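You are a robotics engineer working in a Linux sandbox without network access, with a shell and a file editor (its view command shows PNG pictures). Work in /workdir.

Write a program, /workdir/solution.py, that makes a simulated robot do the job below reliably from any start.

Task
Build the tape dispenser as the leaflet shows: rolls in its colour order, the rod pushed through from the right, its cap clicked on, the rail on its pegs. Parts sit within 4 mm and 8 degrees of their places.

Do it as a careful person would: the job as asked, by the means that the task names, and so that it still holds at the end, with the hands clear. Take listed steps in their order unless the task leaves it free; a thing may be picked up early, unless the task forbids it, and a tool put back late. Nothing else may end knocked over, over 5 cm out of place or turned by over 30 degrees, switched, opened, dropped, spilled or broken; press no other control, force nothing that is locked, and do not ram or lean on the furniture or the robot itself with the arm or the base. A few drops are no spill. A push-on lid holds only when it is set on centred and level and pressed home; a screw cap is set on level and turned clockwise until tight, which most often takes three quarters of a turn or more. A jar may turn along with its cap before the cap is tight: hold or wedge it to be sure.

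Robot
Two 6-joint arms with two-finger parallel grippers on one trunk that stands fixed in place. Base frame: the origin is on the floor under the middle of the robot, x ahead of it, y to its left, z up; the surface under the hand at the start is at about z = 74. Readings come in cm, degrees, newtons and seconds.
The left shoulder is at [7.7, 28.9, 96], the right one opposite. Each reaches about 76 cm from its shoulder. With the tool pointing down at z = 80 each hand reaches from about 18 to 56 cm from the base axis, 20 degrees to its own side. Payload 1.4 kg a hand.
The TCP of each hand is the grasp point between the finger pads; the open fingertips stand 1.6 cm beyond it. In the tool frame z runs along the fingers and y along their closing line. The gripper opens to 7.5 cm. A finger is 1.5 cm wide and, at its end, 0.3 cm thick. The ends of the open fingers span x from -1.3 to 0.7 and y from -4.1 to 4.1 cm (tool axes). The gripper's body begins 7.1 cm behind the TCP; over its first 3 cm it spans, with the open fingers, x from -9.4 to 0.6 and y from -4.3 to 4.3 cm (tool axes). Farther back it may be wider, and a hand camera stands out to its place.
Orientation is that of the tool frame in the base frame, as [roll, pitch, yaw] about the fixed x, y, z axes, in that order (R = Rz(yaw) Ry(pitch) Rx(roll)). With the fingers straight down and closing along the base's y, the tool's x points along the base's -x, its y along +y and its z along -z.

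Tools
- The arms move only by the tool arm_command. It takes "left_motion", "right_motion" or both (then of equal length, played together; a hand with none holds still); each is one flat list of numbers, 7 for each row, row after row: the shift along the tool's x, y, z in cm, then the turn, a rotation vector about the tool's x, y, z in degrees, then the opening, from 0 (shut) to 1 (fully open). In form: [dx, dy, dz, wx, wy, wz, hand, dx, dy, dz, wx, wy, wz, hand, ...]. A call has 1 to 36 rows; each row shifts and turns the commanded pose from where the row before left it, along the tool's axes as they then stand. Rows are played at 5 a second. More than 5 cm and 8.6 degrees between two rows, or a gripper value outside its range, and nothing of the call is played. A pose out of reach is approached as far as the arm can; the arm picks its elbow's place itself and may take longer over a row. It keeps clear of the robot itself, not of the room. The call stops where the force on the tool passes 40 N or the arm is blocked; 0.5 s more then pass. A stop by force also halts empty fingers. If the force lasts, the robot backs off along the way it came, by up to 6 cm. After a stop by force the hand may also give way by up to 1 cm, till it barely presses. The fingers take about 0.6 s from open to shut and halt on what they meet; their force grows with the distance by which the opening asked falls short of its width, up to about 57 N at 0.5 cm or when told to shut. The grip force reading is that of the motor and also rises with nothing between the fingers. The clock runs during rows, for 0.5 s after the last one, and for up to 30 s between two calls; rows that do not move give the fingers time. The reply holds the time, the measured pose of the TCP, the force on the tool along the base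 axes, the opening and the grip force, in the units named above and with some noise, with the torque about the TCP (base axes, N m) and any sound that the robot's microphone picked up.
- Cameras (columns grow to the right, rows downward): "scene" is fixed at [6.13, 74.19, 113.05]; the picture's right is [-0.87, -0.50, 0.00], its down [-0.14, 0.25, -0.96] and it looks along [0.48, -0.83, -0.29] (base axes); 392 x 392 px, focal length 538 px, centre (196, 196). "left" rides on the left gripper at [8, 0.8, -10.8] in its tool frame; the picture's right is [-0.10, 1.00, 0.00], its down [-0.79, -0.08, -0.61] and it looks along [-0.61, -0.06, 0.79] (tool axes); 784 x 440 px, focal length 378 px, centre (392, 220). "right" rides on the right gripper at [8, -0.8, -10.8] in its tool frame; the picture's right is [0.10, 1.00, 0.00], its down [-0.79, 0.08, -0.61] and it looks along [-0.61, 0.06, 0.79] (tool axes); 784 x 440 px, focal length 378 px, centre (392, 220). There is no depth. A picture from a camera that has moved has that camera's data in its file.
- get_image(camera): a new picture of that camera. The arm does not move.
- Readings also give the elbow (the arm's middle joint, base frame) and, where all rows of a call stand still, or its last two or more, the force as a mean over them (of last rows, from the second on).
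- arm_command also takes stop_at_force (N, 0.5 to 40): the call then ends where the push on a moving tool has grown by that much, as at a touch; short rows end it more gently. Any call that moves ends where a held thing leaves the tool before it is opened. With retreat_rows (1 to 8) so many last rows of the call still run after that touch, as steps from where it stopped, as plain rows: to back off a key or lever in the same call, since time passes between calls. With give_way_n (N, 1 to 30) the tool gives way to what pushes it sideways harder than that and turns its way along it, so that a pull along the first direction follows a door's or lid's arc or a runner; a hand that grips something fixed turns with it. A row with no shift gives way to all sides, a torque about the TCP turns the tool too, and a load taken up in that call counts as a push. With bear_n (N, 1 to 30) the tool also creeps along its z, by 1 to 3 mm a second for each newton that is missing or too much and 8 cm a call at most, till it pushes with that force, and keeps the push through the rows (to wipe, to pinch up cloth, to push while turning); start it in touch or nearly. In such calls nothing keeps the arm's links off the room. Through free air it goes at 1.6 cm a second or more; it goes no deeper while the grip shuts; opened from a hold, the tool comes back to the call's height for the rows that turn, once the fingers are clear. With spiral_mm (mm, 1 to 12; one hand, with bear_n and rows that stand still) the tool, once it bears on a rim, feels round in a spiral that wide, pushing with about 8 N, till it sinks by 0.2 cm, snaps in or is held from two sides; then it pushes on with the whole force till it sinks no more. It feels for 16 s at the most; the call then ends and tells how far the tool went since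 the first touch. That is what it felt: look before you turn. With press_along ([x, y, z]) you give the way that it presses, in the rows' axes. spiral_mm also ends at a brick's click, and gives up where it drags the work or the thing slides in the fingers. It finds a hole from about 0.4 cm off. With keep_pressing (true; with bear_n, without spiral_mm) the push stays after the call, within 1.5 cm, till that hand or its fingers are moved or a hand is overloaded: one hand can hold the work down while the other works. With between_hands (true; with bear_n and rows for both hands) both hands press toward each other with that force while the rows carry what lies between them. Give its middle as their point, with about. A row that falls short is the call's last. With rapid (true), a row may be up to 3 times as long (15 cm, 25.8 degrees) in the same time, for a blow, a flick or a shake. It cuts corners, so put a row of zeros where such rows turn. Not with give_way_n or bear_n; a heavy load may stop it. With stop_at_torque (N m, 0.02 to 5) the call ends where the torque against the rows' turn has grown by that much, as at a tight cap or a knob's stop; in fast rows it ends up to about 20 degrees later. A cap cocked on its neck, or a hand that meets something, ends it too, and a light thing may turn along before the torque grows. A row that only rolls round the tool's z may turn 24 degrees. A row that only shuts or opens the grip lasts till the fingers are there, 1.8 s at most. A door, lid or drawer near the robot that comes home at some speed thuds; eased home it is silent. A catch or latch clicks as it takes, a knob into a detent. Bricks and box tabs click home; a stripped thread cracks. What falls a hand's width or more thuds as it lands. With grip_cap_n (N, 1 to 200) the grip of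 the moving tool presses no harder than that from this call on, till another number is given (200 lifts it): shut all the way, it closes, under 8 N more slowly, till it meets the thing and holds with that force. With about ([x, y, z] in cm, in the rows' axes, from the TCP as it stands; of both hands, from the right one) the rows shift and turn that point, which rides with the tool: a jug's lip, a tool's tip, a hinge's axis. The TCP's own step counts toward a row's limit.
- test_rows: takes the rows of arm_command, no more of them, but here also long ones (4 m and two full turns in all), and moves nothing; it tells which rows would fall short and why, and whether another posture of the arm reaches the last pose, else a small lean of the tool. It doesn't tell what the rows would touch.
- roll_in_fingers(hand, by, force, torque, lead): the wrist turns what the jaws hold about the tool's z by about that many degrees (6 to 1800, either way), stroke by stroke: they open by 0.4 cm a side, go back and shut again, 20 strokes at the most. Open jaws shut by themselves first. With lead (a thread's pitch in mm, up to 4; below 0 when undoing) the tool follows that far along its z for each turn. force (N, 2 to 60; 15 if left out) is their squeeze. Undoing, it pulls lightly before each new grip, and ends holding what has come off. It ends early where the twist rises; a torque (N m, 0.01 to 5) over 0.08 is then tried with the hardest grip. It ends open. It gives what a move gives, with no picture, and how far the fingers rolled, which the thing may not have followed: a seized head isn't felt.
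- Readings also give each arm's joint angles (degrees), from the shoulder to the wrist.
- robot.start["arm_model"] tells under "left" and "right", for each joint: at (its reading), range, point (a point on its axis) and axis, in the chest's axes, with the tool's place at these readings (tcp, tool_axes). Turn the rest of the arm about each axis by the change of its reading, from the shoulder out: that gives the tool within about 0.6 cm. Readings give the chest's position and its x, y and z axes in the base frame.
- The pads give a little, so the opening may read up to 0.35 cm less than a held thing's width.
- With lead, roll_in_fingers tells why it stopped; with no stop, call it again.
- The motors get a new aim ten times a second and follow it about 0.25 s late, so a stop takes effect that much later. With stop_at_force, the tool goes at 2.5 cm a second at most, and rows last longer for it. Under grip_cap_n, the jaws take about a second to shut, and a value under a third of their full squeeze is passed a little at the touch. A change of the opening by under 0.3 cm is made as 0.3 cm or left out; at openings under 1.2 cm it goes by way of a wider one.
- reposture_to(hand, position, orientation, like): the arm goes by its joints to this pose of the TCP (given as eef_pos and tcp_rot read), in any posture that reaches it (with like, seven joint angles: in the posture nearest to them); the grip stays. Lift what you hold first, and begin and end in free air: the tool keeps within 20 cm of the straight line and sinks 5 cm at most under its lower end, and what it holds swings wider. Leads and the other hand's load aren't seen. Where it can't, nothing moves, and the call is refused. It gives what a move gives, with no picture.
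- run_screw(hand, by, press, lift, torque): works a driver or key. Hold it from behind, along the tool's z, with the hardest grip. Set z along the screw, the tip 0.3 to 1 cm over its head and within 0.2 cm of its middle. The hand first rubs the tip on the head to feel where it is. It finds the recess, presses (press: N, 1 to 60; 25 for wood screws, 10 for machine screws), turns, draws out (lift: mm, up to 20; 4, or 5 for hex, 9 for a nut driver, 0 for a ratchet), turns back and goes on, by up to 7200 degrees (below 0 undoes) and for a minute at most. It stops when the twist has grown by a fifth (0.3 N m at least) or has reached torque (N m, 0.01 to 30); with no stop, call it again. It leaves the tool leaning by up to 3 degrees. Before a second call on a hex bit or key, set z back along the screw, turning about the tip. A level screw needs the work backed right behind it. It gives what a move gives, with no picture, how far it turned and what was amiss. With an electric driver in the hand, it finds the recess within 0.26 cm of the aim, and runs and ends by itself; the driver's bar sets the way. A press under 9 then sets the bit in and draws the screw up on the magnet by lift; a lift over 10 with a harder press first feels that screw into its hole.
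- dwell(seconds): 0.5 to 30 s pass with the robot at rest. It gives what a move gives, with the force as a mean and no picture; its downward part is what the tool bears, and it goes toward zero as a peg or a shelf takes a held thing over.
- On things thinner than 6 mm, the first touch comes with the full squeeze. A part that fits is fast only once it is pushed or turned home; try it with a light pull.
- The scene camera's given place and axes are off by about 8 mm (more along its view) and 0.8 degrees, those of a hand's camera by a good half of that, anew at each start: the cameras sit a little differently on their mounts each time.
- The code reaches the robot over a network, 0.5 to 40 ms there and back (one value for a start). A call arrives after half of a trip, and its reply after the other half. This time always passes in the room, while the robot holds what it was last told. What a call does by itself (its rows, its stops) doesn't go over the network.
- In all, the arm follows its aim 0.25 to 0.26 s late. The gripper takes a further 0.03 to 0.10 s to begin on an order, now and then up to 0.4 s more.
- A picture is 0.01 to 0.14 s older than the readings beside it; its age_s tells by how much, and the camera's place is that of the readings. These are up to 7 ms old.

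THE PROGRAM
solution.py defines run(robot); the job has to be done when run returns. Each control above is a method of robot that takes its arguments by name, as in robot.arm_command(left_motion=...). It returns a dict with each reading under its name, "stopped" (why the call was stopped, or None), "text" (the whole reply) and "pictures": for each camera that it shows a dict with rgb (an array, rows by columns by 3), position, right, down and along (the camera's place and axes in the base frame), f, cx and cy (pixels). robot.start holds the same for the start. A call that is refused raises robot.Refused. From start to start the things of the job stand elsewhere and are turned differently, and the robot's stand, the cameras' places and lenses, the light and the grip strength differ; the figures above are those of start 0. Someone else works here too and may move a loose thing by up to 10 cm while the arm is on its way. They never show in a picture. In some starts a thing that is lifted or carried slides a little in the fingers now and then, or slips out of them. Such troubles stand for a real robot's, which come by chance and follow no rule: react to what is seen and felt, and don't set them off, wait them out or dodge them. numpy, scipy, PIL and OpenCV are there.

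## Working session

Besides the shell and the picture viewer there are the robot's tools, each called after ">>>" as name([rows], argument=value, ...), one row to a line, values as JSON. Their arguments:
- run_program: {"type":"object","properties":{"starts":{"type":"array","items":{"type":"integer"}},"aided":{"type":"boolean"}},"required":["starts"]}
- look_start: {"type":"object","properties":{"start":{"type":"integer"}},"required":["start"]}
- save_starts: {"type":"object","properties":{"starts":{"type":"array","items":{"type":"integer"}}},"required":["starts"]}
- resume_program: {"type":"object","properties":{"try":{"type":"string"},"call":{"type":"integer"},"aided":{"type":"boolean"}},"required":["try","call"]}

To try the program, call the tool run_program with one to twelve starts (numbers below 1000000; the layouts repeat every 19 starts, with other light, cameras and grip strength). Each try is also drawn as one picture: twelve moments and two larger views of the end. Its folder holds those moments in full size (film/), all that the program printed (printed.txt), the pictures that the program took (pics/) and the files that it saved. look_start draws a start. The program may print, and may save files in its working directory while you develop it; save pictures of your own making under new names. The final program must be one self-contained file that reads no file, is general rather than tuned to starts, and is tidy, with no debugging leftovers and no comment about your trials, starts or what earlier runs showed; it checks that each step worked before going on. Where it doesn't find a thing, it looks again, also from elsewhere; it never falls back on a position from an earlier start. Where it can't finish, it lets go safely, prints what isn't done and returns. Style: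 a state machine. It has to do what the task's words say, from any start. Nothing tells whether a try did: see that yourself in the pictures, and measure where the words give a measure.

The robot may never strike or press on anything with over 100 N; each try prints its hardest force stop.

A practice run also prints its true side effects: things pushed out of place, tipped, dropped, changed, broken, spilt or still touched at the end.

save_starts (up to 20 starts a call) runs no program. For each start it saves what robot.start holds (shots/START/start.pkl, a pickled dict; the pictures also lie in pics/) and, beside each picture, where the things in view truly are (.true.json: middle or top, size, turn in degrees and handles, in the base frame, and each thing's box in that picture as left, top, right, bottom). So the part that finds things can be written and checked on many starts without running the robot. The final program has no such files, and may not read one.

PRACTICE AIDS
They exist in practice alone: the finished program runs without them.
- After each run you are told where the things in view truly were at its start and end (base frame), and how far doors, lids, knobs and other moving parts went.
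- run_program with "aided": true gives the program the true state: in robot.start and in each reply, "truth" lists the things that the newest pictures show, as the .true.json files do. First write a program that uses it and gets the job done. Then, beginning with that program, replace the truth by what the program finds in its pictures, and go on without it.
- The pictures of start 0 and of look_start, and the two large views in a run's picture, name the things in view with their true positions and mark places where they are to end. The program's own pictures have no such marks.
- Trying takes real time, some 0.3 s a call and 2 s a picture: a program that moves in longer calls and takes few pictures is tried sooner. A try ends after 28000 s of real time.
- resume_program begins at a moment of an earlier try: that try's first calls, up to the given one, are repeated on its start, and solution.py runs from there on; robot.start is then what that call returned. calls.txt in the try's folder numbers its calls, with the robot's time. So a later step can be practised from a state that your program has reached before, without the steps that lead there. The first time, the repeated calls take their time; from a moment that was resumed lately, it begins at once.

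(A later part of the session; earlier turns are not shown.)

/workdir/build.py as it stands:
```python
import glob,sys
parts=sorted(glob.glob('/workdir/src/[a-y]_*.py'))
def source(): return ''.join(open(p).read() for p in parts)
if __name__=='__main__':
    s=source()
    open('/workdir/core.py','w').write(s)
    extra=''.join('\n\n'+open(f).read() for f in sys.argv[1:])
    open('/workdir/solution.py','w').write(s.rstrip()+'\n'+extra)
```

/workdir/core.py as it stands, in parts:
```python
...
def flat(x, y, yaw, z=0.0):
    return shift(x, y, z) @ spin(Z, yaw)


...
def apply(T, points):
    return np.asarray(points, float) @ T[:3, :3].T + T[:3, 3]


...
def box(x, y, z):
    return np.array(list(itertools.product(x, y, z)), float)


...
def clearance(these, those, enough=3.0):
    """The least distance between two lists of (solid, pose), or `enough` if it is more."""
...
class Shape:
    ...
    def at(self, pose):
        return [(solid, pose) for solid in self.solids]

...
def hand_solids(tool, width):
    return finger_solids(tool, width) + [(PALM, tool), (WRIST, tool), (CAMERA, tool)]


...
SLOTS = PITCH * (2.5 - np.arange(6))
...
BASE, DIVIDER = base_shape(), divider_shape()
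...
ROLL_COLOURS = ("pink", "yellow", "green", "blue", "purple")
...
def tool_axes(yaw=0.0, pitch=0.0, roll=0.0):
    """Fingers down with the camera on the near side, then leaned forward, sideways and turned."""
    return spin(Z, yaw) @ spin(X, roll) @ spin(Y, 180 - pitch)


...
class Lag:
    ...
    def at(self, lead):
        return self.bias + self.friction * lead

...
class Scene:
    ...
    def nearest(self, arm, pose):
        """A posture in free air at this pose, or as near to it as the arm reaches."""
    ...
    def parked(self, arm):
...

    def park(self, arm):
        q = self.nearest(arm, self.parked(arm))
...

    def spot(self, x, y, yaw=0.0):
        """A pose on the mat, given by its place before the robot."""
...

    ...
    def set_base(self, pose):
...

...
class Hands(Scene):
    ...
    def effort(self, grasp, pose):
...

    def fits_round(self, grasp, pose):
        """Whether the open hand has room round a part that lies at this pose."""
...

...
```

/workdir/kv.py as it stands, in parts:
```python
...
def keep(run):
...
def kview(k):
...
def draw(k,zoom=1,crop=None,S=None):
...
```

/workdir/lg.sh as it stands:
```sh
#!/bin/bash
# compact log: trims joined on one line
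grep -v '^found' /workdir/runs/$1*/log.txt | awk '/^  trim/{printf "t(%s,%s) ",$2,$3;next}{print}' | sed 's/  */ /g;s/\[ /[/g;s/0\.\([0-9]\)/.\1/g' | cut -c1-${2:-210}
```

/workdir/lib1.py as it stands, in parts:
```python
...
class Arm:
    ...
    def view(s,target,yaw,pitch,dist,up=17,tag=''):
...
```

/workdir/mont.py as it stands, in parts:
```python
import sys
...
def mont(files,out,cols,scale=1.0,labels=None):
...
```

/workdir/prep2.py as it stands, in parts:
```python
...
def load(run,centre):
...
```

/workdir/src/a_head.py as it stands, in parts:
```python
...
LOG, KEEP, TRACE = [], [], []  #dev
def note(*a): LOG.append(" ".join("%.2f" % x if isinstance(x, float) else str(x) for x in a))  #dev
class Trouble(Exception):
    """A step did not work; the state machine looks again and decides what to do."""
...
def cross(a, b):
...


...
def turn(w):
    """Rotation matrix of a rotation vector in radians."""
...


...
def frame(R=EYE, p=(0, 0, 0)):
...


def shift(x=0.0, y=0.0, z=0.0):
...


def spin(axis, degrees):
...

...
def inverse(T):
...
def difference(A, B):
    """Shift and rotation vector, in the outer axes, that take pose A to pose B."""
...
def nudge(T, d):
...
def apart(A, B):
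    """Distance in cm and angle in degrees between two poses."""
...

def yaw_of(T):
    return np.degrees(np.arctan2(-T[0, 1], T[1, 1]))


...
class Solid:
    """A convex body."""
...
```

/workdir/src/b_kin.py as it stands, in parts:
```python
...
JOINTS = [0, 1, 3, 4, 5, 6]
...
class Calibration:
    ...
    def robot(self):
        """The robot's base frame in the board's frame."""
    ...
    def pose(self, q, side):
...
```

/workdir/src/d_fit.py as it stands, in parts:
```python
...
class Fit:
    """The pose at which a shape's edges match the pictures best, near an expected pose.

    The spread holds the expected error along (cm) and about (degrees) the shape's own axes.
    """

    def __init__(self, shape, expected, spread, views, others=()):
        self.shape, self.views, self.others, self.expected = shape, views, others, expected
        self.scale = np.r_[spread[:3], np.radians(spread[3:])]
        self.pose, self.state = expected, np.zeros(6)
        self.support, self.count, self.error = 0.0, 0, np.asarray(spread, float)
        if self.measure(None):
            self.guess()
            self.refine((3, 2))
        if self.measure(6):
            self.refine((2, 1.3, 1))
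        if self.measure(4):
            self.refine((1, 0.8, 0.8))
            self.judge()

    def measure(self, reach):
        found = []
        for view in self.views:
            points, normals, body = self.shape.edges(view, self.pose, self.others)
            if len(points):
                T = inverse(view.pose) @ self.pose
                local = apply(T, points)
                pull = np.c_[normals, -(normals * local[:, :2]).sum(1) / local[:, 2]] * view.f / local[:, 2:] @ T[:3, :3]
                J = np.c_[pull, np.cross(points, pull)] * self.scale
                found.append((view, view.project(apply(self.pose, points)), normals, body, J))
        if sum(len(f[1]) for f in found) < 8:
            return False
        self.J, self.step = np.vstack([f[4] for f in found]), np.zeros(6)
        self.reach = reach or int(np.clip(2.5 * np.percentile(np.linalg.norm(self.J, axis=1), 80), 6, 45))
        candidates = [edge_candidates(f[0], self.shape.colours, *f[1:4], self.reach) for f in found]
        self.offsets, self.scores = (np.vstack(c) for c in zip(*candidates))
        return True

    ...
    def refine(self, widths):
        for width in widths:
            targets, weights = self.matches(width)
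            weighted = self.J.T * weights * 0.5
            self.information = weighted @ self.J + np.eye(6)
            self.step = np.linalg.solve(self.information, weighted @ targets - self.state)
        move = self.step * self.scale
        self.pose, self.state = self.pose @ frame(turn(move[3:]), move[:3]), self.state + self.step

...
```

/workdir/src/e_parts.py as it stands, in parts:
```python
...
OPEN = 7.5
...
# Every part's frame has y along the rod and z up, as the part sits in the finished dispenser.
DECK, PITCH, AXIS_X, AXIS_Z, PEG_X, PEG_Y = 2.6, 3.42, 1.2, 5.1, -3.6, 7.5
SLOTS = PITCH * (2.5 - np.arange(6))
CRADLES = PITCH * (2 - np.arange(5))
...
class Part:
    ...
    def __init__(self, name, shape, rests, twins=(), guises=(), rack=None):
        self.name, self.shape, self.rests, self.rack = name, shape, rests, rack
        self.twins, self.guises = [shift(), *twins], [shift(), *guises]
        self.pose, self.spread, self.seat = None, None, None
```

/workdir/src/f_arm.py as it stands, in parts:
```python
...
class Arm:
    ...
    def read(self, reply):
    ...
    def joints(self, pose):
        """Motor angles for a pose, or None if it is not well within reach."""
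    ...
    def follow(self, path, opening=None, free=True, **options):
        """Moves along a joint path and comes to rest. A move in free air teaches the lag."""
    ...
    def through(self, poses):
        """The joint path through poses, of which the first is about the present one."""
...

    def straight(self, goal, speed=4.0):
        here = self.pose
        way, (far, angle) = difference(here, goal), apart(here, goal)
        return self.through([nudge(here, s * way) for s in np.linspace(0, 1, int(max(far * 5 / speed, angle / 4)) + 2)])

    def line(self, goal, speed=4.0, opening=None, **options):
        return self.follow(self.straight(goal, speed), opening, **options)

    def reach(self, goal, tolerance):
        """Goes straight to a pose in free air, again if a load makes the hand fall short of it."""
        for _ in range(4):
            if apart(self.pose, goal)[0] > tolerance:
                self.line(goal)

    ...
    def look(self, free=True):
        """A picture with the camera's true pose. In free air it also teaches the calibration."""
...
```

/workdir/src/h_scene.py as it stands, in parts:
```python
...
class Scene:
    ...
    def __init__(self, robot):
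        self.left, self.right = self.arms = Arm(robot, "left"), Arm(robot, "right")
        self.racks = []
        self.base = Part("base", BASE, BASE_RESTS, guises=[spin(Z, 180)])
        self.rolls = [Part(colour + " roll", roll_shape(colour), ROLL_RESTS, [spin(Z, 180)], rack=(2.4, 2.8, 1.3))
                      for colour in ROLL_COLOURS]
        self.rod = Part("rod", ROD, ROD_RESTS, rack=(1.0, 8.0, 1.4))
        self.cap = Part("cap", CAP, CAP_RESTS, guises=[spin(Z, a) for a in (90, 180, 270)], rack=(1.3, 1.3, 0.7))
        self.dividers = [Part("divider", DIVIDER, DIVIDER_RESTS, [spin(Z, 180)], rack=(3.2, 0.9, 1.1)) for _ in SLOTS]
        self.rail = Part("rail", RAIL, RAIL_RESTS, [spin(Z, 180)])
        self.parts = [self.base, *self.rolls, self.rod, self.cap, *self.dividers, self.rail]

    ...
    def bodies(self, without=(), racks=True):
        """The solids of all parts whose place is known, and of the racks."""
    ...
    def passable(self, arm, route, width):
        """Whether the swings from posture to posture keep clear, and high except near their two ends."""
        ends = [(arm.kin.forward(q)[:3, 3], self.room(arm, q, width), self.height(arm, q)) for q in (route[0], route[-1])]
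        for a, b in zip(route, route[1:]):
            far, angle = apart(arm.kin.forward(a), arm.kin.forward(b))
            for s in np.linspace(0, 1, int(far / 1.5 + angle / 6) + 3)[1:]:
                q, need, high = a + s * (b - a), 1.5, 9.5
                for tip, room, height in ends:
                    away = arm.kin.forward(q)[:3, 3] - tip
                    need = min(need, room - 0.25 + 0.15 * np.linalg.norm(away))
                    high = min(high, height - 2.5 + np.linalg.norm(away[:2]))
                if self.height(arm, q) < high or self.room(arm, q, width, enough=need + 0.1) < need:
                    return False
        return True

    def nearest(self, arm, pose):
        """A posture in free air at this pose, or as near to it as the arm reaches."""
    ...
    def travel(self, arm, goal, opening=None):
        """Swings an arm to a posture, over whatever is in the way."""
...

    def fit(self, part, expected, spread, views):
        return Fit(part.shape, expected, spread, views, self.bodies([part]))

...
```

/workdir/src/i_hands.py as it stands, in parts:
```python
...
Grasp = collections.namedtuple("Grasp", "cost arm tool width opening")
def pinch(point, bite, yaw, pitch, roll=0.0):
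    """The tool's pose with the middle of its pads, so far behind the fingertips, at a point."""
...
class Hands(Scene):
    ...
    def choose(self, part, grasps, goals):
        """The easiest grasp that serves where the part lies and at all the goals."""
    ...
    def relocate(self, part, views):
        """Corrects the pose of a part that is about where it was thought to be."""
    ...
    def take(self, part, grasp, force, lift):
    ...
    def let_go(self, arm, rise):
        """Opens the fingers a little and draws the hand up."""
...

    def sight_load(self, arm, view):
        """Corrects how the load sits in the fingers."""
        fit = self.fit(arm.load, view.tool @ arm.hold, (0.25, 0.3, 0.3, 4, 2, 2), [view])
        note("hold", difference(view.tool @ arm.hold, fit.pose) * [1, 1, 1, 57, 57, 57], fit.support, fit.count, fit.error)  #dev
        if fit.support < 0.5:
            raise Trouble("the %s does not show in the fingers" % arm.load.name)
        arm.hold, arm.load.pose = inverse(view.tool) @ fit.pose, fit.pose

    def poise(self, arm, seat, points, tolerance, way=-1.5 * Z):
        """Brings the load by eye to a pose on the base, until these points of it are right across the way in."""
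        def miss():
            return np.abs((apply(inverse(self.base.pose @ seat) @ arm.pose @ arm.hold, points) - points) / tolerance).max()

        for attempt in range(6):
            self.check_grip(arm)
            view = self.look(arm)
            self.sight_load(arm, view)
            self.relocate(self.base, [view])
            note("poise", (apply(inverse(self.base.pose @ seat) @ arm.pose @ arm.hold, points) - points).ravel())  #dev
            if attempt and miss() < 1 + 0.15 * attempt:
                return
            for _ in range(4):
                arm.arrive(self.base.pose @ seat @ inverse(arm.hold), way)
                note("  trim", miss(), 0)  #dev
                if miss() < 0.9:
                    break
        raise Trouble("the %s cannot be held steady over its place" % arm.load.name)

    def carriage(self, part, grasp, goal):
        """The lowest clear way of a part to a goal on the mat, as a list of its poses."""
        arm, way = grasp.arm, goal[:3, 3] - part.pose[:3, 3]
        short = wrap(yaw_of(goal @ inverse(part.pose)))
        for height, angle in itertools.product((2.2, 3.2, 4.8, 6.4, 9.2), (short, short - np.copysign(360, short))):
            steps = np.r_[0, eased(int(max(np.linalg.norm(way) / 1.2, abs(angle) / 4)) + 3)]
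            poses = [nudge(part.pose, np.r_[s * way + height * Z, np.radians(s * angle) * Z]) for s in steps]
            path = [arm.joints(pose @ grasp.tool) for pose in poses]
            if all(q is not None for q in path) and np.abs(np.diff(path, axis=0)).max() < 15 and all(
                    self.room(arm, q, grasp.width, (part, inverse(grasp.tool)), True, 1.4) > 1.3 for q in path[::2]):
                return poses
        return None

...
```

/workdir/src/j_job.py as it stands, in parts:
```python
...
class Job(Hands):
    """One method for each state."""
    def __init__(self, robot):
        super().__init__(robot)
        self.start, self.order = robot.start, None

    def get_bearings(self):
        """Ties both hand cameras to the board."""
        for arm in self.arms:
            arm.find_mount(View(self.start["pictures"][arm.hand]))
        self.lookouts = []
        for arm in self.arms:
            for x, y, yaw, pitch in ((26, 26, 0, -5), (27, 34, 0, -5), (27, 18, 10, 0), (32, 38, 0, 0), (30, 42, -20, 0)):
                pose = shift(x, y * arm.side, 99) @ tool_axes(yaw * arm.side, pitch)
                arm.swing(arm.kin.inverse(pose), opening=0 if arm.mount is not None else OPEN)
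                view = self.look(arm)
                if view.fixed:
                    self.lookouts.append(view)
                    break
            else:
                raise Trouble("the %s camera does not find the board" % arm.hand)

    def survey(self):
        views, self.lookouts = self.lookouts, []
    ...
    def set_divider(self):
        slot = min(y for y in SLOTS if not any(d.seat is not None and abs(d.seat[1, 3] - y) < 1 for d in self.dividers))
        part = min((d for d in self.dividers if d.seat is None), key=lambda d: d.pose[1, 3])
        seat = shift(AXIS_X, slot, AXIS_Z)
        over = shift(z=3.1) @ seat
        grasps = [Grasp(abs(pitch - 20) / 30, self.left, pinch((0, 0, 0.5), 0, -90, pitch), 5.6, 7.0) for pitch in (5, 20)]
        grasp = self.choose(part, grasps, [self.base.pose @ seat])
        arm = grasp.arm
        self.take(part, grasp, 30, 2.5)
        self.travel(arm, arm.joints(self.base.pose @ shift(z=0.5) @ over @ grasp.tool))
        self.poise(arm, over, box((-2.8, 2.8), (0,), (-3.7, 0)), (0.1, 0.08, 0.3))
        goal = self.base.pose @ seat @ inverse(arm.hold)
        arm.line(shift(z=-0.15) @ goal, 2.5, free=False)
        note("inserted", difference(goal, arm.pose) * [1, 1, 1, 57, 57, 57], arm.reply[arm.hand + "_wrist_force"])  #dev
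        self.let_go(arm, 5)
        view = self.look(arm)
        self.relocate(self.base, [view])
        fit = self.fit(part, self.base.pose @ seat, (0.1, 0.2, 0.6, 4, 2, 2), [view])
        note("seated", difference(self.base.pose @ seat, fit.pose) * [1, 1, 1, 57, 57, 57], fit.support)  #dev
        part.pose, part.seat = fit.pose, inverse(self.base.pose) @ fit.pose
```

```bash
cd /workdir && python3 - <<'E'
p='src/d_fit.py';s=open(p).read()
s=s.replace('''    The spread holds the expected error along (cm) and about (degrees) the shape's own axes.
''','''    The spread holds the expected error along (cm) and about (degrees) the shape's own axes through the pivot.
''')
s=s.replace("spread, views, others=()):\n        self.shape, self.views, self.others, self.expected = shape, views, others, expected","spread, views, others=(), pivot=(0, 0, 0)):\n        self.shape, self.views, self.others, self.pivot = shape, views, others, np.array(pivot, float)")
s=s.replace("np.cross(points, pull)] * self.scale","np.cross(points - self.pivot, pull)] * self.scale")
s=s.replace("        self.pose, self.state = self.pose @ frame(turn(move[3:]), move[:3]), self.state + self.step","        self.pose = self.pose @ frame(turn(move[3:]), move[:3] + self.pivot) @ shift(*-self.pivot)\n        self.state = self.state + self.step")
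open(p,'w').write(s)
p='src/h_scene.py';s=open(p).read()
s=s.replace('''    def fit(self, part, expected, spread, views):
        return Fit(part.shape, expected, spread, views, self.bodies([part]))''','''    def fit(self, part, expected, spread, views, pivot=(0, 0, 0)):
        spread = np.array(spread) * [1, 1, 1, 1, not part.round, 1]
        return Fit(part.shape, expected, spread, views, self.bodies([part]), pivot)''')
s=s.replace('''        self.parts = [self.base,''','''        for part in (*self.rolls, self.rod, self.cap):
            part.round = True
        self.parts = [self.base,''')
open(p,'w').write(s)
p='src/e_parts.py';s=open(p).read()
s=s.replace("self.pose, self.spread, self.seat = None, None, None","self.pose, self.spread, self.seat, self.round = None, None, None, False")
s=s.replace("2.6, 3.42, 1.2, 5.1, -3.6, 7.5","2.6, 3.42, 1.2, 5.12, -3.6, 7.5\nTOP, ROLL_Z = AXIS_Z + 3.7, 4.8")
open(p,'w').write(s)
p='src/i_hands.py';s=open(p).read()
s=s.replace('''        fit = self.fit(arm.load, view.tool @ arm.hold, (0.25, 0.3, 0.3, 4, 2, 2), [view])
''','''        axes = arm.hold[:3, :3].T ** 2
        spread = np.r_[axes @ (0.35, 0.12, 0.35), axes @ (2, 5, 2)]
        fit = self.fit(arm.load, view.tool @ arm.hold, spread, [view], inverse(arm.hold)[:3, 3])
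''')
s=s.replace('''    def carriage(''','''    def guide(self, arm, seats, speed):
        """Leads the load through poses on the base."""
        poses = [arm.pose] + [self.base.pose @ seat @ inverse(arm.hold) for seat in seats]
        stopped = arm.follow(arm.through(poses[:1] + [T for a, b in zip(poses, poses[1:]) for T in between(a, b, speed)]), free=False)
        miss = difference(self.base.pose @ seats[-1], arm.pose @ arm.hold)
        note("guided", miss * [1, 1, 1, 57, 57, 57], stopped)  #dev
        return miss[:3]

    def check_seat(self, part, seat, views, spread, pivot=(0, 0, 0)):
        """Looks whether a part sits in its place on the base, and books it as built in."""
        self.relocate(self.base, views)
        fit = self.fit(part, self.base.pose @ seat, spread, views, pivot)
        far, angle = apart(self.base.pose @ seat, fit.pose)
        note("seated", part.name, difference(self.base.pose @ seat, fit.pose) * [1, 1, 1, 57, 57, 57], fit.support, fit.count)  #dev
        if fit.support < 0.5 or far > 0.45 or angle > 8:
            part.seat = None
            raise Trouble("the %s does not sit in its place" % part.name)
        part.pose, part.seat = fit.pose, inverse(self.base.pose) @ fit.pose

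    def carriage(''')
open(p,'w').write(s)
p='src/a_head.py';s=open(p).read()
s=s.replace('''def yaw_of(T):''','''def between(A, B, speed):
    """Poses on the straight way from A to B, one for each row of a move at that speed in cm/s."""
    way, (far, angle) = difference(A, B), apart(A, B)
    return [nudge(A, s * way) for s in np.linspace(0, 1, int(max(far * 5 / speed, angle / 4)) + 2)[1:]]


def yaw_of(T):''')
open(p,'w').write(s)
p='src/f_arm.py';s=open(p).read()
a=s.index('    def straight(');b=s.index('    def reach(')
s=s[:a]+'''    def line(self, goal, speed=4.0, opening=None, **options):
        return self.follow(self.through([self.pose, *between(self.pose, goal, speed)]), opening, **options)

'''+s[b:]
open(p,'w').write(s)
p='src/j_job.py';s=open(p).read()
a=s.index('        goal = self.base.pose @ seat @ inverse(arm.hold)')
s=s[:a]+'''        self.guide(arm, [shift(z=-0.15) @ seat], 2.5)
        self.let_go(arm, 5)
        self.check_seat(part, seat, [self.look(arm)], (0.12, 0.04, 0.1, 4, 0.5, 0.5), (0, 0, -3.1))

    def set_roll(self):
        part, y = next((roll, y) for colour, y in zip(self.order, CRADLES) for roll in self.rolls
                       if roll.name.startswith(colour) and roll.seat is None)

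        def cornered(aside, height, tilt):
            return shift(AXIS_X, y + aside, TOP + height) @ spin(X, tilt) @ shift(0, 1.25, 2.2)

        over, low = cornered(-0.45, 0.7, 20), cornered(-1.25, -3.3, 0)
        grasps = [Grasp(abs(pitch - 20) / 30, self.right, pinch((0, 0, 1.35), 0, 0, pitch), 2.5, 4.2) for pitch in (5, 20, 35)]
        grasp = self.choose(part, grasps, [self.base.pose @ over, self.base.pose @ low])
        arm = grasp.arm
        self.take(part, grasp, 15, 2.5)
        self.travel(arm, arm.joints(self.base.pose @ shift(z=0.7) @ over @ grasp.tool))
        self.poise(arm, over, np.array([(0, -1.25, -2.2)]), (0.25, 0.15, 0.25))
        self.guide(arm, [cornered(-0.45, -0.55, 20), cornered(-1.7, -0.55, 20), cornered(-1.9, -0.55, 0),
                         cornered(-1.8, -1.0, 0), cornered(-1.25, -1.8, 0), low], 2.5)
        self.let_go(arm, 3)
        self.check_seat(part, shift(AXIS_X, y, ROLL_Z), [self.look(arm)], (0.2, 0.25, 0.3, 2, 0, 2))

    def next_state(self):
        if not self.based:
            return "place_base"
        for state, parts in (("set_divider", self.dividers), ("set_roll", self.rolls)):
            if any(part.seat is None for part in parts):
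                return state
        return None

    def run(self, state="get_bearings"):
        while state:
            checkpoint(self, state)  #dev
            try:
                state = getattr(self, state)() or self.next_state()
            except Trouble as trouble:
                note("TROUBLE", trouble)  #dev
                print(state, trouble)
                return
'''
s=s.replace("self.start, self.order = robot.start, None","self.start, self.order, self.based = robot.start, None, False")
s=s.replace('''                raise Trouble("the %s camera does not find the board" % arm.hand)
''','''                raise Trouble("the %s camera does not find the board" % arm.hand)
        return "survey"
''')
s=s.replace("        else:\n            return True\n","        else:\n            self.based = True\n")
open(p,'w').write(s)
E
cat > xdev.py <<'E'
import pickle,traceback,glob,copy
class Proxy:
    def __init__(s,robot): s.r=robot;s.n=0;s.start=robot.start;s.Refused=robot.Refused;s.time=robot.start['time']
    def __getattr__(s,k):
        f=getattr(s.r,k)
        def g(**kw):
            s.n+=1;out=f(**kw);s.time=out.get('time',s.time);return out
        return g
CK=[]
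def checkpoint(J,state):
    P=J.left.robot
    arms=[dict(cal={k:getattr(a.cal,k) for k in('value','cov','anchor','rest')},lag=dict(a.lag.__dict__),f={k:getattr(a,k) for k in('q','slack','mount','aim','opening','hold','width')},load=a.load and J.parts.index(a.load),grasp=a.grasp and a.grasp._replace(arm=None)._asdict()) for a in J.arms]
    job={k:v for k,v in J.__dict__.items() if isinstance(v,(int,float,bool,str,tuple,type(None),collections.Counter)) and k!='arms'}
    CK.append(copy.deepcopy(dict(n=P.n,time=P.time,state=state,arms=arms,job=job,parts=[(p.pose,p.spread,p.seat) for p in J.parts],racks=[(s.points,T) for s,T in J.racks],start={k:v for k,v in J.start.items() if k not in('pictures','truth')})))
    note('==',state,'call',P.n,'t',P.time)
def restore(P):
    now=P.start
    for f in sorted(glob.glob('/workdir/runs/*/ck.pkl'))[::-1]:
        for c in pickle.load(open(f,'rb'))[::-1]:
            if abs(c['time']-now['time'])<3 and all(np.abs(a['f']['q']-np.array(now[h+'_joint angles'])[JOINTS]).max()<.4 for a,h in zip(c['arms'],('left','right'))):
                P.start=c['start'];P.n=c['n'];J=Job(P);J.__dict__.update(c['job']);J.lookouts=[]
                for a,d in zip(J.arms,c['arms']):
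                    a.cal.__dict__.update(d['cal']);a.lag.__dict__.update(d['lag']);a.__dict__.update(d['f']);a.read(now)
                    a.load=None if d['load'] is None else J.parts[d['load']];a.grasp=d['grasp'] and Grasp(**d['grasp'])._replace(arm=a)
                for p,d in zip(J.parts,c['parts']): p.pose,p.spread,p.seat=d
                J.racks=[(Solid(p),T) for p,T in c['racks']]
                return J,c['state']
    raise Exception('no checkpoint')
def run(robot):
    P=Proxy(robot)
    try:
        J,state=restore(P) if robot.start['time']>0.5 else (Job(P),'get_bearings')
        if 'experiment' in globals(): experiment(J,state)
        else: J.run(J.next_state() if state=='end' else state)
        checkpoint(J,'end')
    except Exception: print(traceback.format_exc()[-500:])
    open('log.txt','w').write('\n'.join(LOG))
    for n,o in(('keep',KEEP),('trace',TRACE),('ck',CK)): pickle.dump(o,open(n+'.pkl','wb'))
E
python3 build.py xdev.py; rm -rf runs/00* runs/01[0-2]*/pics
```

```text
(no output)
```

>>> run_program(starts=[11])

```text
start 11: the program ran to its end; ended at 481 s after 239 calls; force stops 0; side effects: none; picture: runs/020_start11/film.png
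truly, at the start (base frame, cm): dispenser base middle [38.6, 6.0, 76.8], turned -90.0 degrees; divider middle [41.3, 43.0, 78.5], turned -90.0 degrees; divider middle [41.3, 39.0, 78.5], turned -90.0 degrees; divider middle [41.3, 35.0, 78.5], turned -90.0 degrees; divider middle [41.3, 31.0, 78.5], turned -90.0 degrees; divider middle [41.3, 27.0, 78.5], turned -90.0 degrees; divider middle [41.3, 23.0, 78.5], turned -90.0 degrees; washi tape middle [27.7, -22.7, 77.2], turned -180.0 degrees; washi tape middle [27.7, -33.9, 77.2], turned -180.0 degrees; washi tape middle [27.8, -11.5, 77.2], turned -180.0 degrees; washi tape middle [27.7, -28.3, 77.2], turned -180.0 degrees; washi tape middle [27.8, -17.1, 77.2], turned -180.0 degrees; dispenser rod middle [45.7, -22.2, 76.2], turned -91.0 degrees; front rail middle [23.0, 17.5, 76.3], turned -81.0 degrees; end cap middle [28.3, 27.0, 76.2], turned -90.0 degrees; blue project board middle [33.3, 4.5, 75.1], turned -90.0 degrees
truly, at the end (base frame, cm): dispenser base middle [32.6, 3.0, 76.8], turned -90.0 degrees; divider middle [33.7, 11.8, 80.0], turned 90.0 degrees; divider middle [33.8, 8.4, 80.0], turned 90.0 degrees; divider middle [33.7, 4.8, 80.0], turned 90.0 degrees; divider middle [33.7, 1.5, 80.0], turned -90.0 degrees; divider middle [33.8, -2.0, 80.0], turned -90.0 degrees; divider middle [33.8, -5.8, 80.0], turned -90.0 degrees; washi tape middle [33.8, 10.1, 79.8], turned 0.0 degrees; washi tape middle [33.8, 6.5, 79.8], turned 0.0 degrees; washi tape middle [33.8, 3.3, 79.8], turned -2.0 degrees; washi tape middle [33.8, -0.1, 79.8], turned 0.0 degrees; washi tape middle [33.8, -3.7, 79.8], turned 180.0 degrees; dispenser rod middle [45.7, -22.2, 76.2], turned -102.0 degrees; front rail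 middle [23.0, 17.5, 76.3], turned -81.0 degrees; end cap middle [28.3, 27.0, 76.2], turned -90.0 degrees; blue project board middle [33.3, 4.5, 75.1], turned -90.0 degrees
```

```bash
cd /workdir; ./lg.sh 020 150 | grep '^seated div'; ./lg.sh 020 150 | sed -n '/set_roll/,$p' | grep -v '^relocate base\|^at grasp\|^lifted\|^line'
```

```text
seated divider [-.02 -.02 -.05 .67 -.18 .05] .95 140
seated divider [-.05 .04 -.02 -.66 .01 -.04] .95 141
seated divider [-.08 -.05 -.05 .81 -.05 -.02] .91 141
seated divider [-.07 .03 -.03 .03 -.03 -.06] .92 141
seated divider [-.07 -0. -.03 .36 -.12 -.04] .94 141
seated divider [-.07 -.08 -.03 1.15 -.25 .02] .90 141
== set_roll call 160 t 331.20
chose pink roll right .01 .00
look 39 right True [.01 -0. -.03] 338.40
relocate pink roll [-.01 -.02 .01 0. 0. -.84] 1.00 70
gripped 2.48 13.60 [.09 -.13 -.1 -.07 -.31 -.31]
look 40 right True [-.01 .02 .01] 351.80
hold [-.04 0. .11 1.48 -.03 .09] .98 65 [.05 .03 .04 .62 0. 1.01]
poise [.21 .45 .86]
t(.24,0) look 41 right True [-.03 -.01 -.01] 354.30
hold [0. -0. -0. .11 .04 -.1 ] .98 64 [.05 .03 .05 .62 0. 1.01]
poise [.02 -0. -.06]
guided [.09 .11 .2 .28 -.41 0. ] None
look 42 right True [-.04 -.07 -.04] 362.00
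seated pink roll [-.03 .04 .25 .13 -0. -.35] 1.00 57
== set_roll call 176 t 362.00
chose yellow roll right .00 .00
look 43 right True [.03 -.01 .02] 369.70
relocate yellow roll [-.03 .01 .03 0. 0. .22] .99 75
gripped 2.48 11.90 [-.1 -.07 -.05 -.22 .13 .15]
look 44 right True [.01 -.03 .03] 384.40
hold [.13 .01 -0. .27 .03 -.09] .92 63 [.05 .03 .05 .73 0. 1.19]
poise [.28 .14 .69]
t(.77,0) look 45 right True [.01 -.02 .03] 386.90
hold [.11 .02 -.05 .03 .03 -.09] .97 63 [.06 .03 .05 .69 0. 1.27]
poise [.17 .03 .11]
guided [1.09 .94 2.81 2.54 -3.56 -.21] None
look 46 right True [-.01 -.01 -.04] 394.80
seated yellow roll [.09 -.19 .15 0. 0. -1.34] .97 31
== set_roll call 191 t 394.80
chose green roll right .00 .00
look 47 right True [.01 -.05 0. ] 399.30
relocate green roll [-.01 .01 .01 0. 0. -.11] 1.00 74
gripped 2.48 11.20 [.06 -.01 -.13 -.21 -.2 .39]
look 48 right True [.05 -.01 .02] 411.20
hold [0. -.01 .09 .48 -0. .01] .98 64 [.05 .03 .06 .6 0. .96]
poise [.29 .28 .66]
t(.75,0) look 49 right True [.01 -.01 .03] 413.70
hold [0. -0. -0. -.05 .03 -.07] 1.00 64 [.05 .03 .06 .59 0. .96]
poise [.01 -.19 .09]
t(1.01,0) t(.42,0) look 50 right True [-0. -.02 -0. ] 418.60
hold [-.01 0. .01 .12 -.02 .06] 1.00 64 [.05 .03 .06 .59 0. .96]
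poise [.05 .13 -.02]
guided [.03 .08 .1 .12 -.17 -.02] None
look 51 right True [-.01 -.04 -0. ] 426.50
seated green roll [-.07 .28 .25 -.35 -0. -.41] 1.00 56
== set_roll call 209 t 426.50
chose blue roll right .00 .00
look 52 right True [.04 .03 .01] 432.30
relocate blue roll [-.01 .01 -.01 0. 0. .47] 1.00 74
gripped 2.48 14.30 [-.13 .02 -.08 -.2 .32 -.4 ]
look 53 right True [.04 -.01 .01] 445.20
hold [.18 -.02 .05 .28 -.08 .22] .84 63 [.06 .03 .06 .61 0. 1.04]
poise [.32 .1 .67]
t(.69,0) look 54 right True [.02 .01 .02] 447.70
hold [-0. 0. 0. .05 -.04 .1 ] .83 63 [.06 .03 .07 .61 0. 1.03]
poise [-.08 -.08 -.03]
guided [.09 .21 .17 .49 -.3 -.3 ] None
look 55 right True [-.02 0. -0. ] 455.40
seated blue roll [-.07 .25 .25 .35 0. .46] .98 55
== set_roll call 224 t 455.40
chose purple roll right .00 .00
look 56 right True [.02 -.08 .01] 459.40
relocate purple roll [-.03 0. .02 0. 0. -0. ] 1.00 74
gripped 2.48 15.30 [-.04 -.01 -.03 -.18 -.2 .01]
look 57 right True [.04 .01 .02] 47.90
hold [.08 -.02 .02 -.23 .03 -.09] 1.00 64 [.05 .03 .05 .64 0. 1.07]
poise [.47 .33 .59]
t(.39,0) look 58 right True [.12 -.12 .04] 473.40
hold [0. 0. -.01 -.06 .01 -.02] 1.00 64 [.05 .03 .05 .65 0. 1.07]
poise [.19 -.07 .14]
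guided [.14 .13 .14 .58 -.23 -.2 ] None
look 59 right True [-.04 -.01 0. ] 481.40
seated purple roll [-.05 .07 .26 .27 -0. .22] 1.00 89
== end call 239 t 481.40
```

```bash
cd /workdir && python3 - <<'E'
from kv import *
K=keep('020')
a=Image.fromarray(kview(K[0]).raw.astype(np.uint8));b=Image.fromarray(kview(K[5]).raw.astype(np.uint8))
mont([a,Image.fromarray(kview(K[4]).raw.astype(np.uint8)),b,draw(K[40]),draw(K[46]),draw(K[59])],'v/a.png',2,1.0,[0,4,5,40,46,59])
E
python3 -c "
import json;d=json.load(open('/workdir/shots/0/pics/000_scene.true.json'));print(json.dumps(d)[:700])"; ls shots/0/pics
```

```text
{"time_s": 0.0, "things": [{"name": "dispenser base", "centre": [50.5, 1.6, 76.8], "size": [20.0, 9.6, 4.1], "yaw": -95.0, "tilt": 0, "foot_top_z": [74.8, 78.9], "box": [160, 228, 248, 294]}, {"name": "divider", "centre": [48.8, 33.8, 78.5], "size": [0.5, 5.6, 7.4], "yaw": -89.0, "tilt": 0, "foot_top_z": [74.8, 82.2], "box": [45, 304, 86, 370]}, {"name": "divider", "centre": [48.9, 29.8, 78.5], "size": [0.5, 5.6, 7.4], "yaw": -89.0, "tilt": 0, "foot_top_z": [74.8, 82.2], "box": [68, 290, 108, 354]}, {"name": "divider", "centre": [48.9, 25.8, 78.5], "size": [0.5, 5.6, 7.4], "yaw": -89.0, "tilt": 0, "foot_top_z": [74.8, 82.2], "box": [89, 278, 127, 338]}, {"name": "divider", "centre": [49.0, 2
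000_left.json
000_left.png
000_left.true.json
000_right.json
000_right.png
000_right.true.json
000_scene.json
000_scene.png
000_scene.true.json
```

View /workdir/v/a.png

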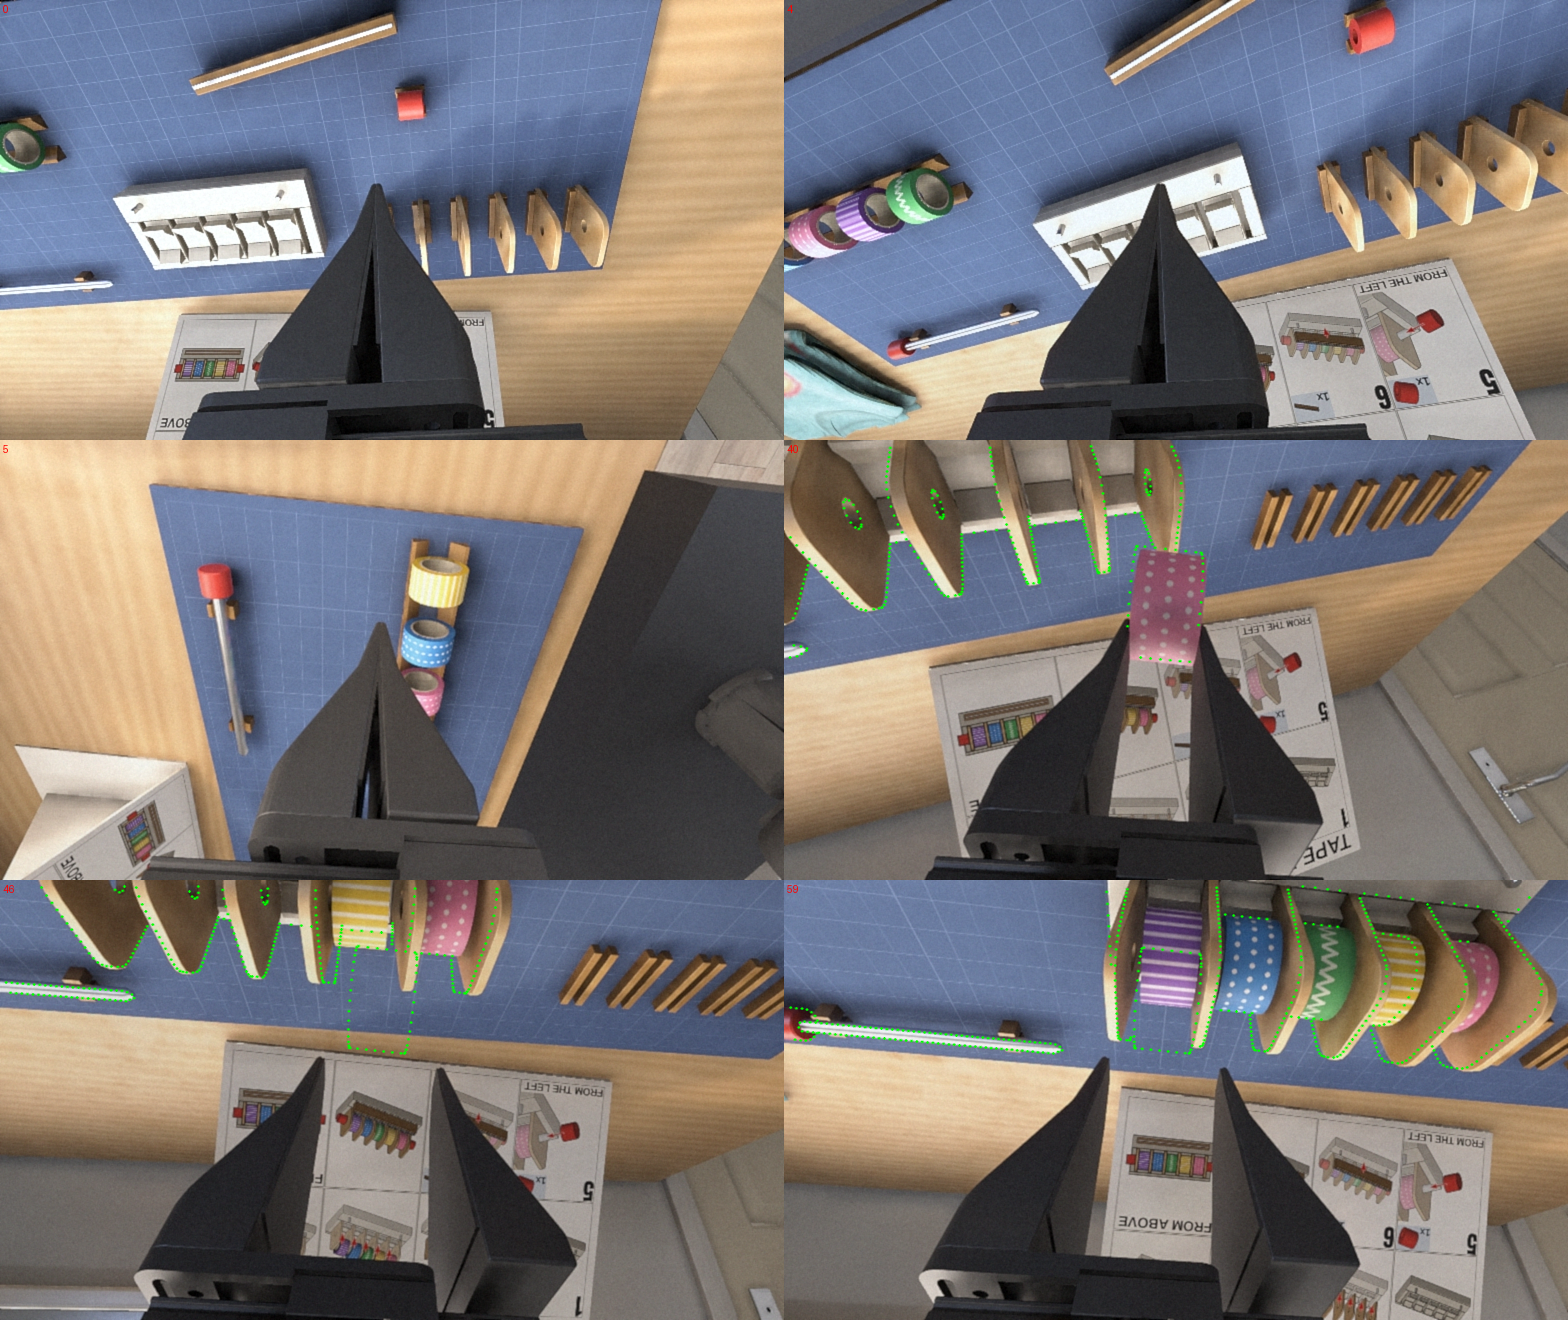

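```bash
cd /workdir && cat > fake.py <<'E'
from dbg import *
import glob,core
core.checkpoint=lambda *a:None
def truth(start):
    T={}
    for f in glob.glob('/workdir/shots/%d/pics/*.true.json'%start):
        for t in json.load(open(f))['things']: T[t['name'],tuple(t['centre'])]=t
    return list(T.values())
def fake(start,built=True):
    class R: pass
    R.start=pickle.load(open('/workdir/shots/%d/start.pkl'%start,'rb'))
    J=Job(R);T=truth(start);get=lambda n:[t for t in T if t['name']==n]
    b=get('blue project board')[0];B=flat(*b['centre'][:2],b['yaw']+90,74.8)
    for a in J.arms: a.cal.value[:18]=0;a.cal.value[18:22]=[*B[:3,3],b['yaw']+90];a.width=0;a.q=a.joints(J.parked(a))
    P=lambda t,z,yaw=None:flat(*apply(inverse(B),t['centre'])[:2],0 if yaw is None else yaw-b['yaw'],z)
    t=get('dispenser base')[0];J.base.pose=P(t,0,t['yaw'])
    for i,p in enumerate(J.dividers): p.pose=flat(8,18.5+4*i,0,3.7)
    for i,p in enumerate(J.rolls): p.pose=flat(-5.55,-16-5.6*i,0,2.4)
    J.rod.pose=flat(12.4,-26.7,0,1.4);J.cap.pose=flat(-5,22.5,0,1.4)
    t=get('front rail');J.rail.pose=P(t[0],1.3,t[0]['yaw']) if t else flat(-10,0,0,1.3)
    for p in J.parts:
        p.spread=p.rests[0][2]
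        if p.rack: x,y,z=p.rack;J.racks.append((Solid(box((-x,x),(-y,y),(0,z))),flat(*p.pose[:2,3],0)))
    J.order=ROLL_COLOURS
    if built:
        sites=[J.spot(x,y) for x in range(28,40) for y in range(-4,8)]
        for p,y in zip(J.dividers,SLOTS): p.seat=shift(AXIS_X,y,AXIS_Z)
        for p,y in zip(J.rolls,CRADLES): p.seat=shift(AXIS_X,y,5.0)
        J.set_base(min(sites,key=J.site_cost));J.based=True
    return J
E
cat > t32.py <<'E'
from fake import *
for s in range(19):
    J=fake(s);B=J.base.pose;out='%2d site %s'%(s,apply(inverse(J.left.cal.robot),B[:3,3])[:2].round())
    for part,arm,pt,yaw,seats in((J.rod,J.right,(0,-9.9,-.5),90,[shift(AXIS_X,y,AXIS_Z) for y in(-20.5,-.1)]),(J.cap,J.left,(0,.2,-.5),-90,[shift(AXIS_X,y,AXIS_Z) for y in(13,9.9)])):
        out+=' |'
        for pitch in(0,10,20,30,38,50):
            g=Grasp(0,arm,pinch(pt,0,yaw,pitch),2.4,4.2);e=J.effort(g,part.pose);l=max(J.effort(g,B@t) for t in seats)
            out+=' %s/%s'%('  -' if e==np.inf else '  x' if not J.fits_round(g,part.pose) else '%.1f'%e,'  -' if l==np.inf else '%.1f'%l)
    print(out)
for pitch in(0,10,20,30,38,45,50):
    g=Grasp(0,J.right,pinch((0,-9.9,-.5),0,90,pitch),2.4,4.2)
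    print(pitch,clearance(hand_solids(shift(AXIS_X,-.1,AXIS_Z)@g.tool,2.4),DIVIDER.at(shift(AXIS_X,-8.55,AXIS_Z))),end='; ')
E
python3 t32.py
```

```text
 0 site [32.  1.] | 0.0/0.0 0.1/0.0 0.8/0.0   -/0.1   -/0.6   -/  - |   x/0.0 0.0/0.0 0.0/0.0 0.0/0.0 0.0/0.0 0.0/0.0
 1 site [32.  1.] | 0.0/0.0 0.1/0.0 0.5/0.0   x/0.0   -/0.5   -/  - | 0.0/0.0 0.0/0.0 0.0/0.0 0.0/0.0 0.0/0.0 0.0/0.0
 2 site [36.  1.] | 0.0/0.0 0.0/0.0 0.0/0.0   x/0.0   x/0.3   x/  - | 0.0/0.0 0.2/0.0 1.1/0.0   -/0.0   -/0.0   -/0.0
 3 site [32.  1.] | 0.0/0.0 0.1/0.0 0.4/0.0   x/0.1   -/0.5   -/  - | 0.0/0.0 0.0/0.0 0.0/0.0 0.0/0.0 0.0/0.0 0.0/0.0
 4 site [28.  1.] | 0.0/0.0 0.0/0.0 0.0/0.0   x/0.1   x/0.9   x/  - | 0.0/0.0 0.0/0.0 0.0/0.0 0.2/0.0 0.7/0.0   -/0.0
 5 site [32.  1.] | 0.0/0.0 0.2/0.0 1.3/0.0   -/0.1   -/0.6   -/  - |   x/0.0 0.0/0.0 0.0/0.0 0.0/0.0 0.0/0.0 0.0/0.0
 6 site [37.  1.] | 0.0/0.0 0.0/0.0 0.0/0.0   x/0.0   x/0.3   x/  - | 0.0/0.0 0.0/0.0 0.0/0.0 0.5/0.0   -/0.0   -/0.0
 7 site [31.  1.] | 0.0/0.0 0.2/0.0 0.7/0.0   -/0.1   -/0.6   -/  - |   x/0.0 0.0/0.0 0.0/0.0 0.0/0.0 0.0/0.0 0.0/0.0
 8 site [32.  1.] | 0.0/0.0 0.0/0.0 0.2/0.0   x/0.1   -/0.7   -/  - | 0.0/0.0 0.0/0.0 0.0/0.0 0.0/0.0 0.0/0.0 0.1/0.0
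 9 site [32.  1.] | 0.0/0.0 0.0/0.0 0.1/0.0   x/0.1   x/0.6   -/  - | 0.0/0.0 0.0/0.0 0.0/0.0 0.0/0.0 0.0/0.0 0.1/0.0
10 site [32.  1.] | 0.0/0.0 0.0/0.0 0.0/0.0   x/0.1   x/0.5   -/  - | 0.0/0.0 0.0/0.0 0.0/0.0 0.0/0.0 0.0/0.0 0.5/0.0
11 site [33.  3.] | 0.0/0.0 0.0/0.0 0.0/0.0   x/0.0   x/0.1   -/  - | 0.0/0.0 0.0/0.0 0.0/0.0 0.0/0.0 0.3/0.0   -/0.0
12 site [32.  1.] | 0.0/0.0 0.0/0.0 0.2/0.0   x/0.1   -/0.5   -/  - | 0.0/0.0 0.0/0.0 0.0/0.0 0.0/0.0 0.0/0.0 0.2/0.0
13 site [35.  1.] | 0.0/0.0 0.0/0.0 0.0/0.0   x/0.0   x/0.4   x/  - | 0.0/0.0 0.0/0.0 0.3/0.0   -/0.0   -/0.0   -/0.0
14 site [30.  0.] | 0.3/0.0 0.7/0.0   -/0.0   -/0.2   -/1.0   -/  - |   x/0.0   x/0.0 0.0/0.0 0.0/0.0 0.0/0.0 0.0/0.0
15 site [36.  1.] | 0.0/0.0 0.0/0.0 0.0/0.0   x/0.0   x/0.3   x/  - | 0.0/0.0 0.1/0.0 0.9/0.0   -/0.0   -/0.0   -/0.0
16 site [36.  1.] | 0.0/0.0 0.0/0.0 0.0/0.0   x/0.0   x/0.4   x/  - | 0.0/0.0 0.0/0.0 0.1/0.0 1.2/0.0   -/0.0   -/0.0
17 site [32. -1.] | 0.3/0.0 0.7/0.0 1.4/0.0   -/0.4   -/1.2   -/  - |   x/0.0   x/0.0 0.0/0.0 0.0/0.0 0.0/0.0 0.0/0.0
18 site [31.  0.] | 0.3/0.0 0.8/0.0   -/0.0   -/0.1   -/0.8   -/  - |   x/0.0   x/0.0 0.0/0.0 0.0/0.0 0.0/0.0 0.0/0.0
0 -1.6; 10 -1.5636506874728815; 20 -0.9433292472816261; 30 -0.25788383248864943; 38 0.3255791048320087; 45 0.811091270347398; 50 0.8464668146724033; 
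```

```bash
cd /workdir && python3 - <<'E'
p='src/e_parts.py';s=open(p).read()
s=s.replace("AXIS_Z + 3.7, 4.8","AXIS_Z + 3.7, 5.02")
open(p,'w').write(s)
p='src/i_hands.py';s=open(p).read()
s=s.replace('''    def sight_load(self, arm, view):''','''    def sight_load(self, arm, views):''')
s=s.replace('''        fit = self.fit(arm.load, view.tool @ arm.hold, spread, [view], inverse(arm.hold)[:3, 3])
        note("hold", difference(view.tool @ arm.hold, fit.pose)''','''        fit = self.fit(arm.load, arm.pose @ arm.hold, spread, views, inverse(arm.hold)[:3, 3])
        note("hold", difference(arm.pose @ arm.hold, fit.pose)''')
s=s.replace("inverse(view.tool) @ fit.pose, fit.pose","inverse(arm.pose) @ fit.pose, fit.pose")
s=s.replace("tolerance, way=-1.5 * Z):","tolerance, way=-1.5 * Z, watcher=None):")
s=s.replace('''            view = self.look(arm)
            self.sight_load(arm, view)
            self.relocate(self.base, [view])
''','''            views = [self.look(arm)] + ([self.look(watcher)] if watcher else [])
            self.sight_load(arm, views)
            self.relocate(self.base, views)
''')
open(p,'w').write(s)
p='src/j_job.py';s=open(p).read()
s=s.replace("for colour, y in zip(self.order, CRADLES) for roll","for colour, y in zip(self.order[::-1], CRADLES[::-1]) for roll")
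s=s.replace("Grasp(abs(pitch - 20) / 30, self.right, pinch((0, 0, 1.35), 0, 0, pitch), 2.5, 4.2) for pitch in (5, 20, 35)","Grasp(abs(pitch - 8) / 30, self.right, pinch((0, 0, 1.35), 0, 0, pitch), 2.5, 4.2) for pitch in (-5, 8, 20, 35)")
a=s.index("        self.poise(arm, over, np.array([(0, -1.25");b=s.index("        self.let_go(arm, 3)")
s=s[:a]+'''        for push in (2.1, 2.4, 2.7):
            self.poise(arm, over, np.array([(0, -1.25, -2.2)]), (0.25, 0.15, 0.25))
            if self.guide(arm, [cornered(-0.45, -0.55, 20), cornered(0.2 - push, -0.55, 20), cornered(-push, -0.55, 0),
                                cornered(-push, -1.3, 0)], 2.5)[2] < 0.6 and self.guide(arm, [cornered(-1.25, -2, 0), low], 2.5)[2] < 0.6:
                break
            arm.line(shift(z=TOP + 3.5 - (arm.pose @ arm.hold)[2, 3]) @ arm.pose)
        else:
            raise Trouble("the %s does not go between its dividers" % part.name)
'''+s[b:]
s=s.replace('''    def next_state(self):''','''    def thread_rod(self):
        part, seat = self.rod, shift(AXIS_X, -0.1, AXIS_Z)
        before = shift(y=-20.6) @ seat
        grasps = [Grasp(abs(pitch - 20) / 20, self.right, pinch((0, -9.9, -0.5), 0, 90, pitch), 2.4, 4.2) for pitch in (0, 10, 20)]
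        grasp = self.choose(part, grasps, [self.base.pose @ before, self.base.pose @ seat])
        arm = grasp.arm
        self.take(part, grasp, 200, 3)
        self.travel(arm, arm.joints(self.base.pose @ shift(0, -1, 0.5) @ before @ grasp.tool))
        self.travel(self.left, self.nearest(self.left, self.base.pose @ shift(-5, -3, 12) @ tool_axes(-45, 10)), OPEN)
        self.poise(arm, before, np.array([(0, 10.7, 0), (0, -9.7, 0)]), np.array([(0.12, 0.4, 0.12), (0.3, 0.4, 0.3)]), 1.5 * Y, self.left)
        self.park(self.left)
        for y in SLOTS[::-1]:
            self.guide(arm, [shift(y=min(y + 1.5 - 10.6, -1.8)) @ seat], 3)
            view = self.look(arm, free=False)
            self.relocate(self.base, [view])
        self.let_go(arm, 5)
        self.look(arm)
        part.seat = inverse(self.base.pose) @ part.pose

    def next_state(self):''')
s=s.replace('("set_roll", self.rolls)):','("set_roll", self.rolls), ("thread_rod", [self.rod])):')
open(p,'w').write(s)
E
python3 build.py xdev.py
```

```text
(no output)
```

>>> resume_program(try="020_start11", call=160)

```text
start 11: the program ran to its end; ended at 470 s after 75 calls; force stops 0; side effects: tape roll pink is still touched; picture: runs/021_start11/film.png
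truly, at the start (base frame, cm): dispenser base middle [38.6, 6.0, 76.8], turned -90.0 degrees; divider middle [41.3, 43.0, 78.5], turned -90.0 degrees; divider middle [41.3, 39.0, 78.5], turned -90.0 degrees; divider middle [41.3, 35.0, 78.5], turned -90.0 degrees; divider middle [41.3, 31.0, 78.5], turned -90.0 degrees; divider middle [41.3, 27.0, 78.5], turned -90.0 degrees; divider middle [41.3, 23.0, 78.5], turned -90.0 degrees; washi tape middle [27.7, -22.7, 77.2], turned -180.0 degrees; washi tape middle [27.7, -33.9, 77.2], turned -180.0 degrees; washi tape middle [27.8, -11.5, 77.2], turned -180.0 degrees; washi tape middle [27.7, -28.3, 77.2], turned -180.0 degrees; washi tape middle [27.8, -17.1, 77.2], turned -180.0 degrees; dispenser rod middle [45.7, -22.2, 76.2], turned -91.0 degrees; front rail middle [23.0, 17.5, 76.3], turned -81.0 degrees; end cap middle [28.3, 27.0, 76.2], turned -90.0 degrees; blue project board middle [33.3, 4.5, 75.1], turned -90.0 degrees
truly, at the end (base frame, cm): dispenser base middle [32.6, 3.0, 76.8], turned -90.0 degrees; divider middle [33.7, 11.5, 80.0], turned 90.0 degrees; divider middle [33.7, 8.2, 80.0], turned 90.0 degrees; divider middle [33.7, 4.4, 80.0], turned 90.0 degrees; divider middle [33.7, 1.0, 80.0], turned -90.0 degrees; divider middle [33.8, -2.4, 80.0], turned -90.0 degrees; divider middle [33.8, -5.8, 80.0], turned -90.0 degrees; washi tape middle [33.8, 9.7, 87.3], turned 90.0 degrees; washi tape middle [33.8, 6.2, 79.8], turned 0.0 degrees; washi tape middle [33.8, 2.8, 79.8], turned 178.0 degrees; washi tape middle [33.8, -0.6, 79.8], turned 179.0 degrees; washi tape middle [33.8, -4.0, 79.8], turned 180.0 degrees; dispenser rod middle [45.7, -22.2, 76.2], turned -102.0 degrees; front rail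 middle [23.0, 17.5, 76.3], turned -81.0 degrees; end cap middle [28.3, 27.0, 76.2], turned -90.0 degrees; blue project board middle [33.3, 4.5, 75.1], turned -90.0 degrees
set_roll the base is not where it was
```

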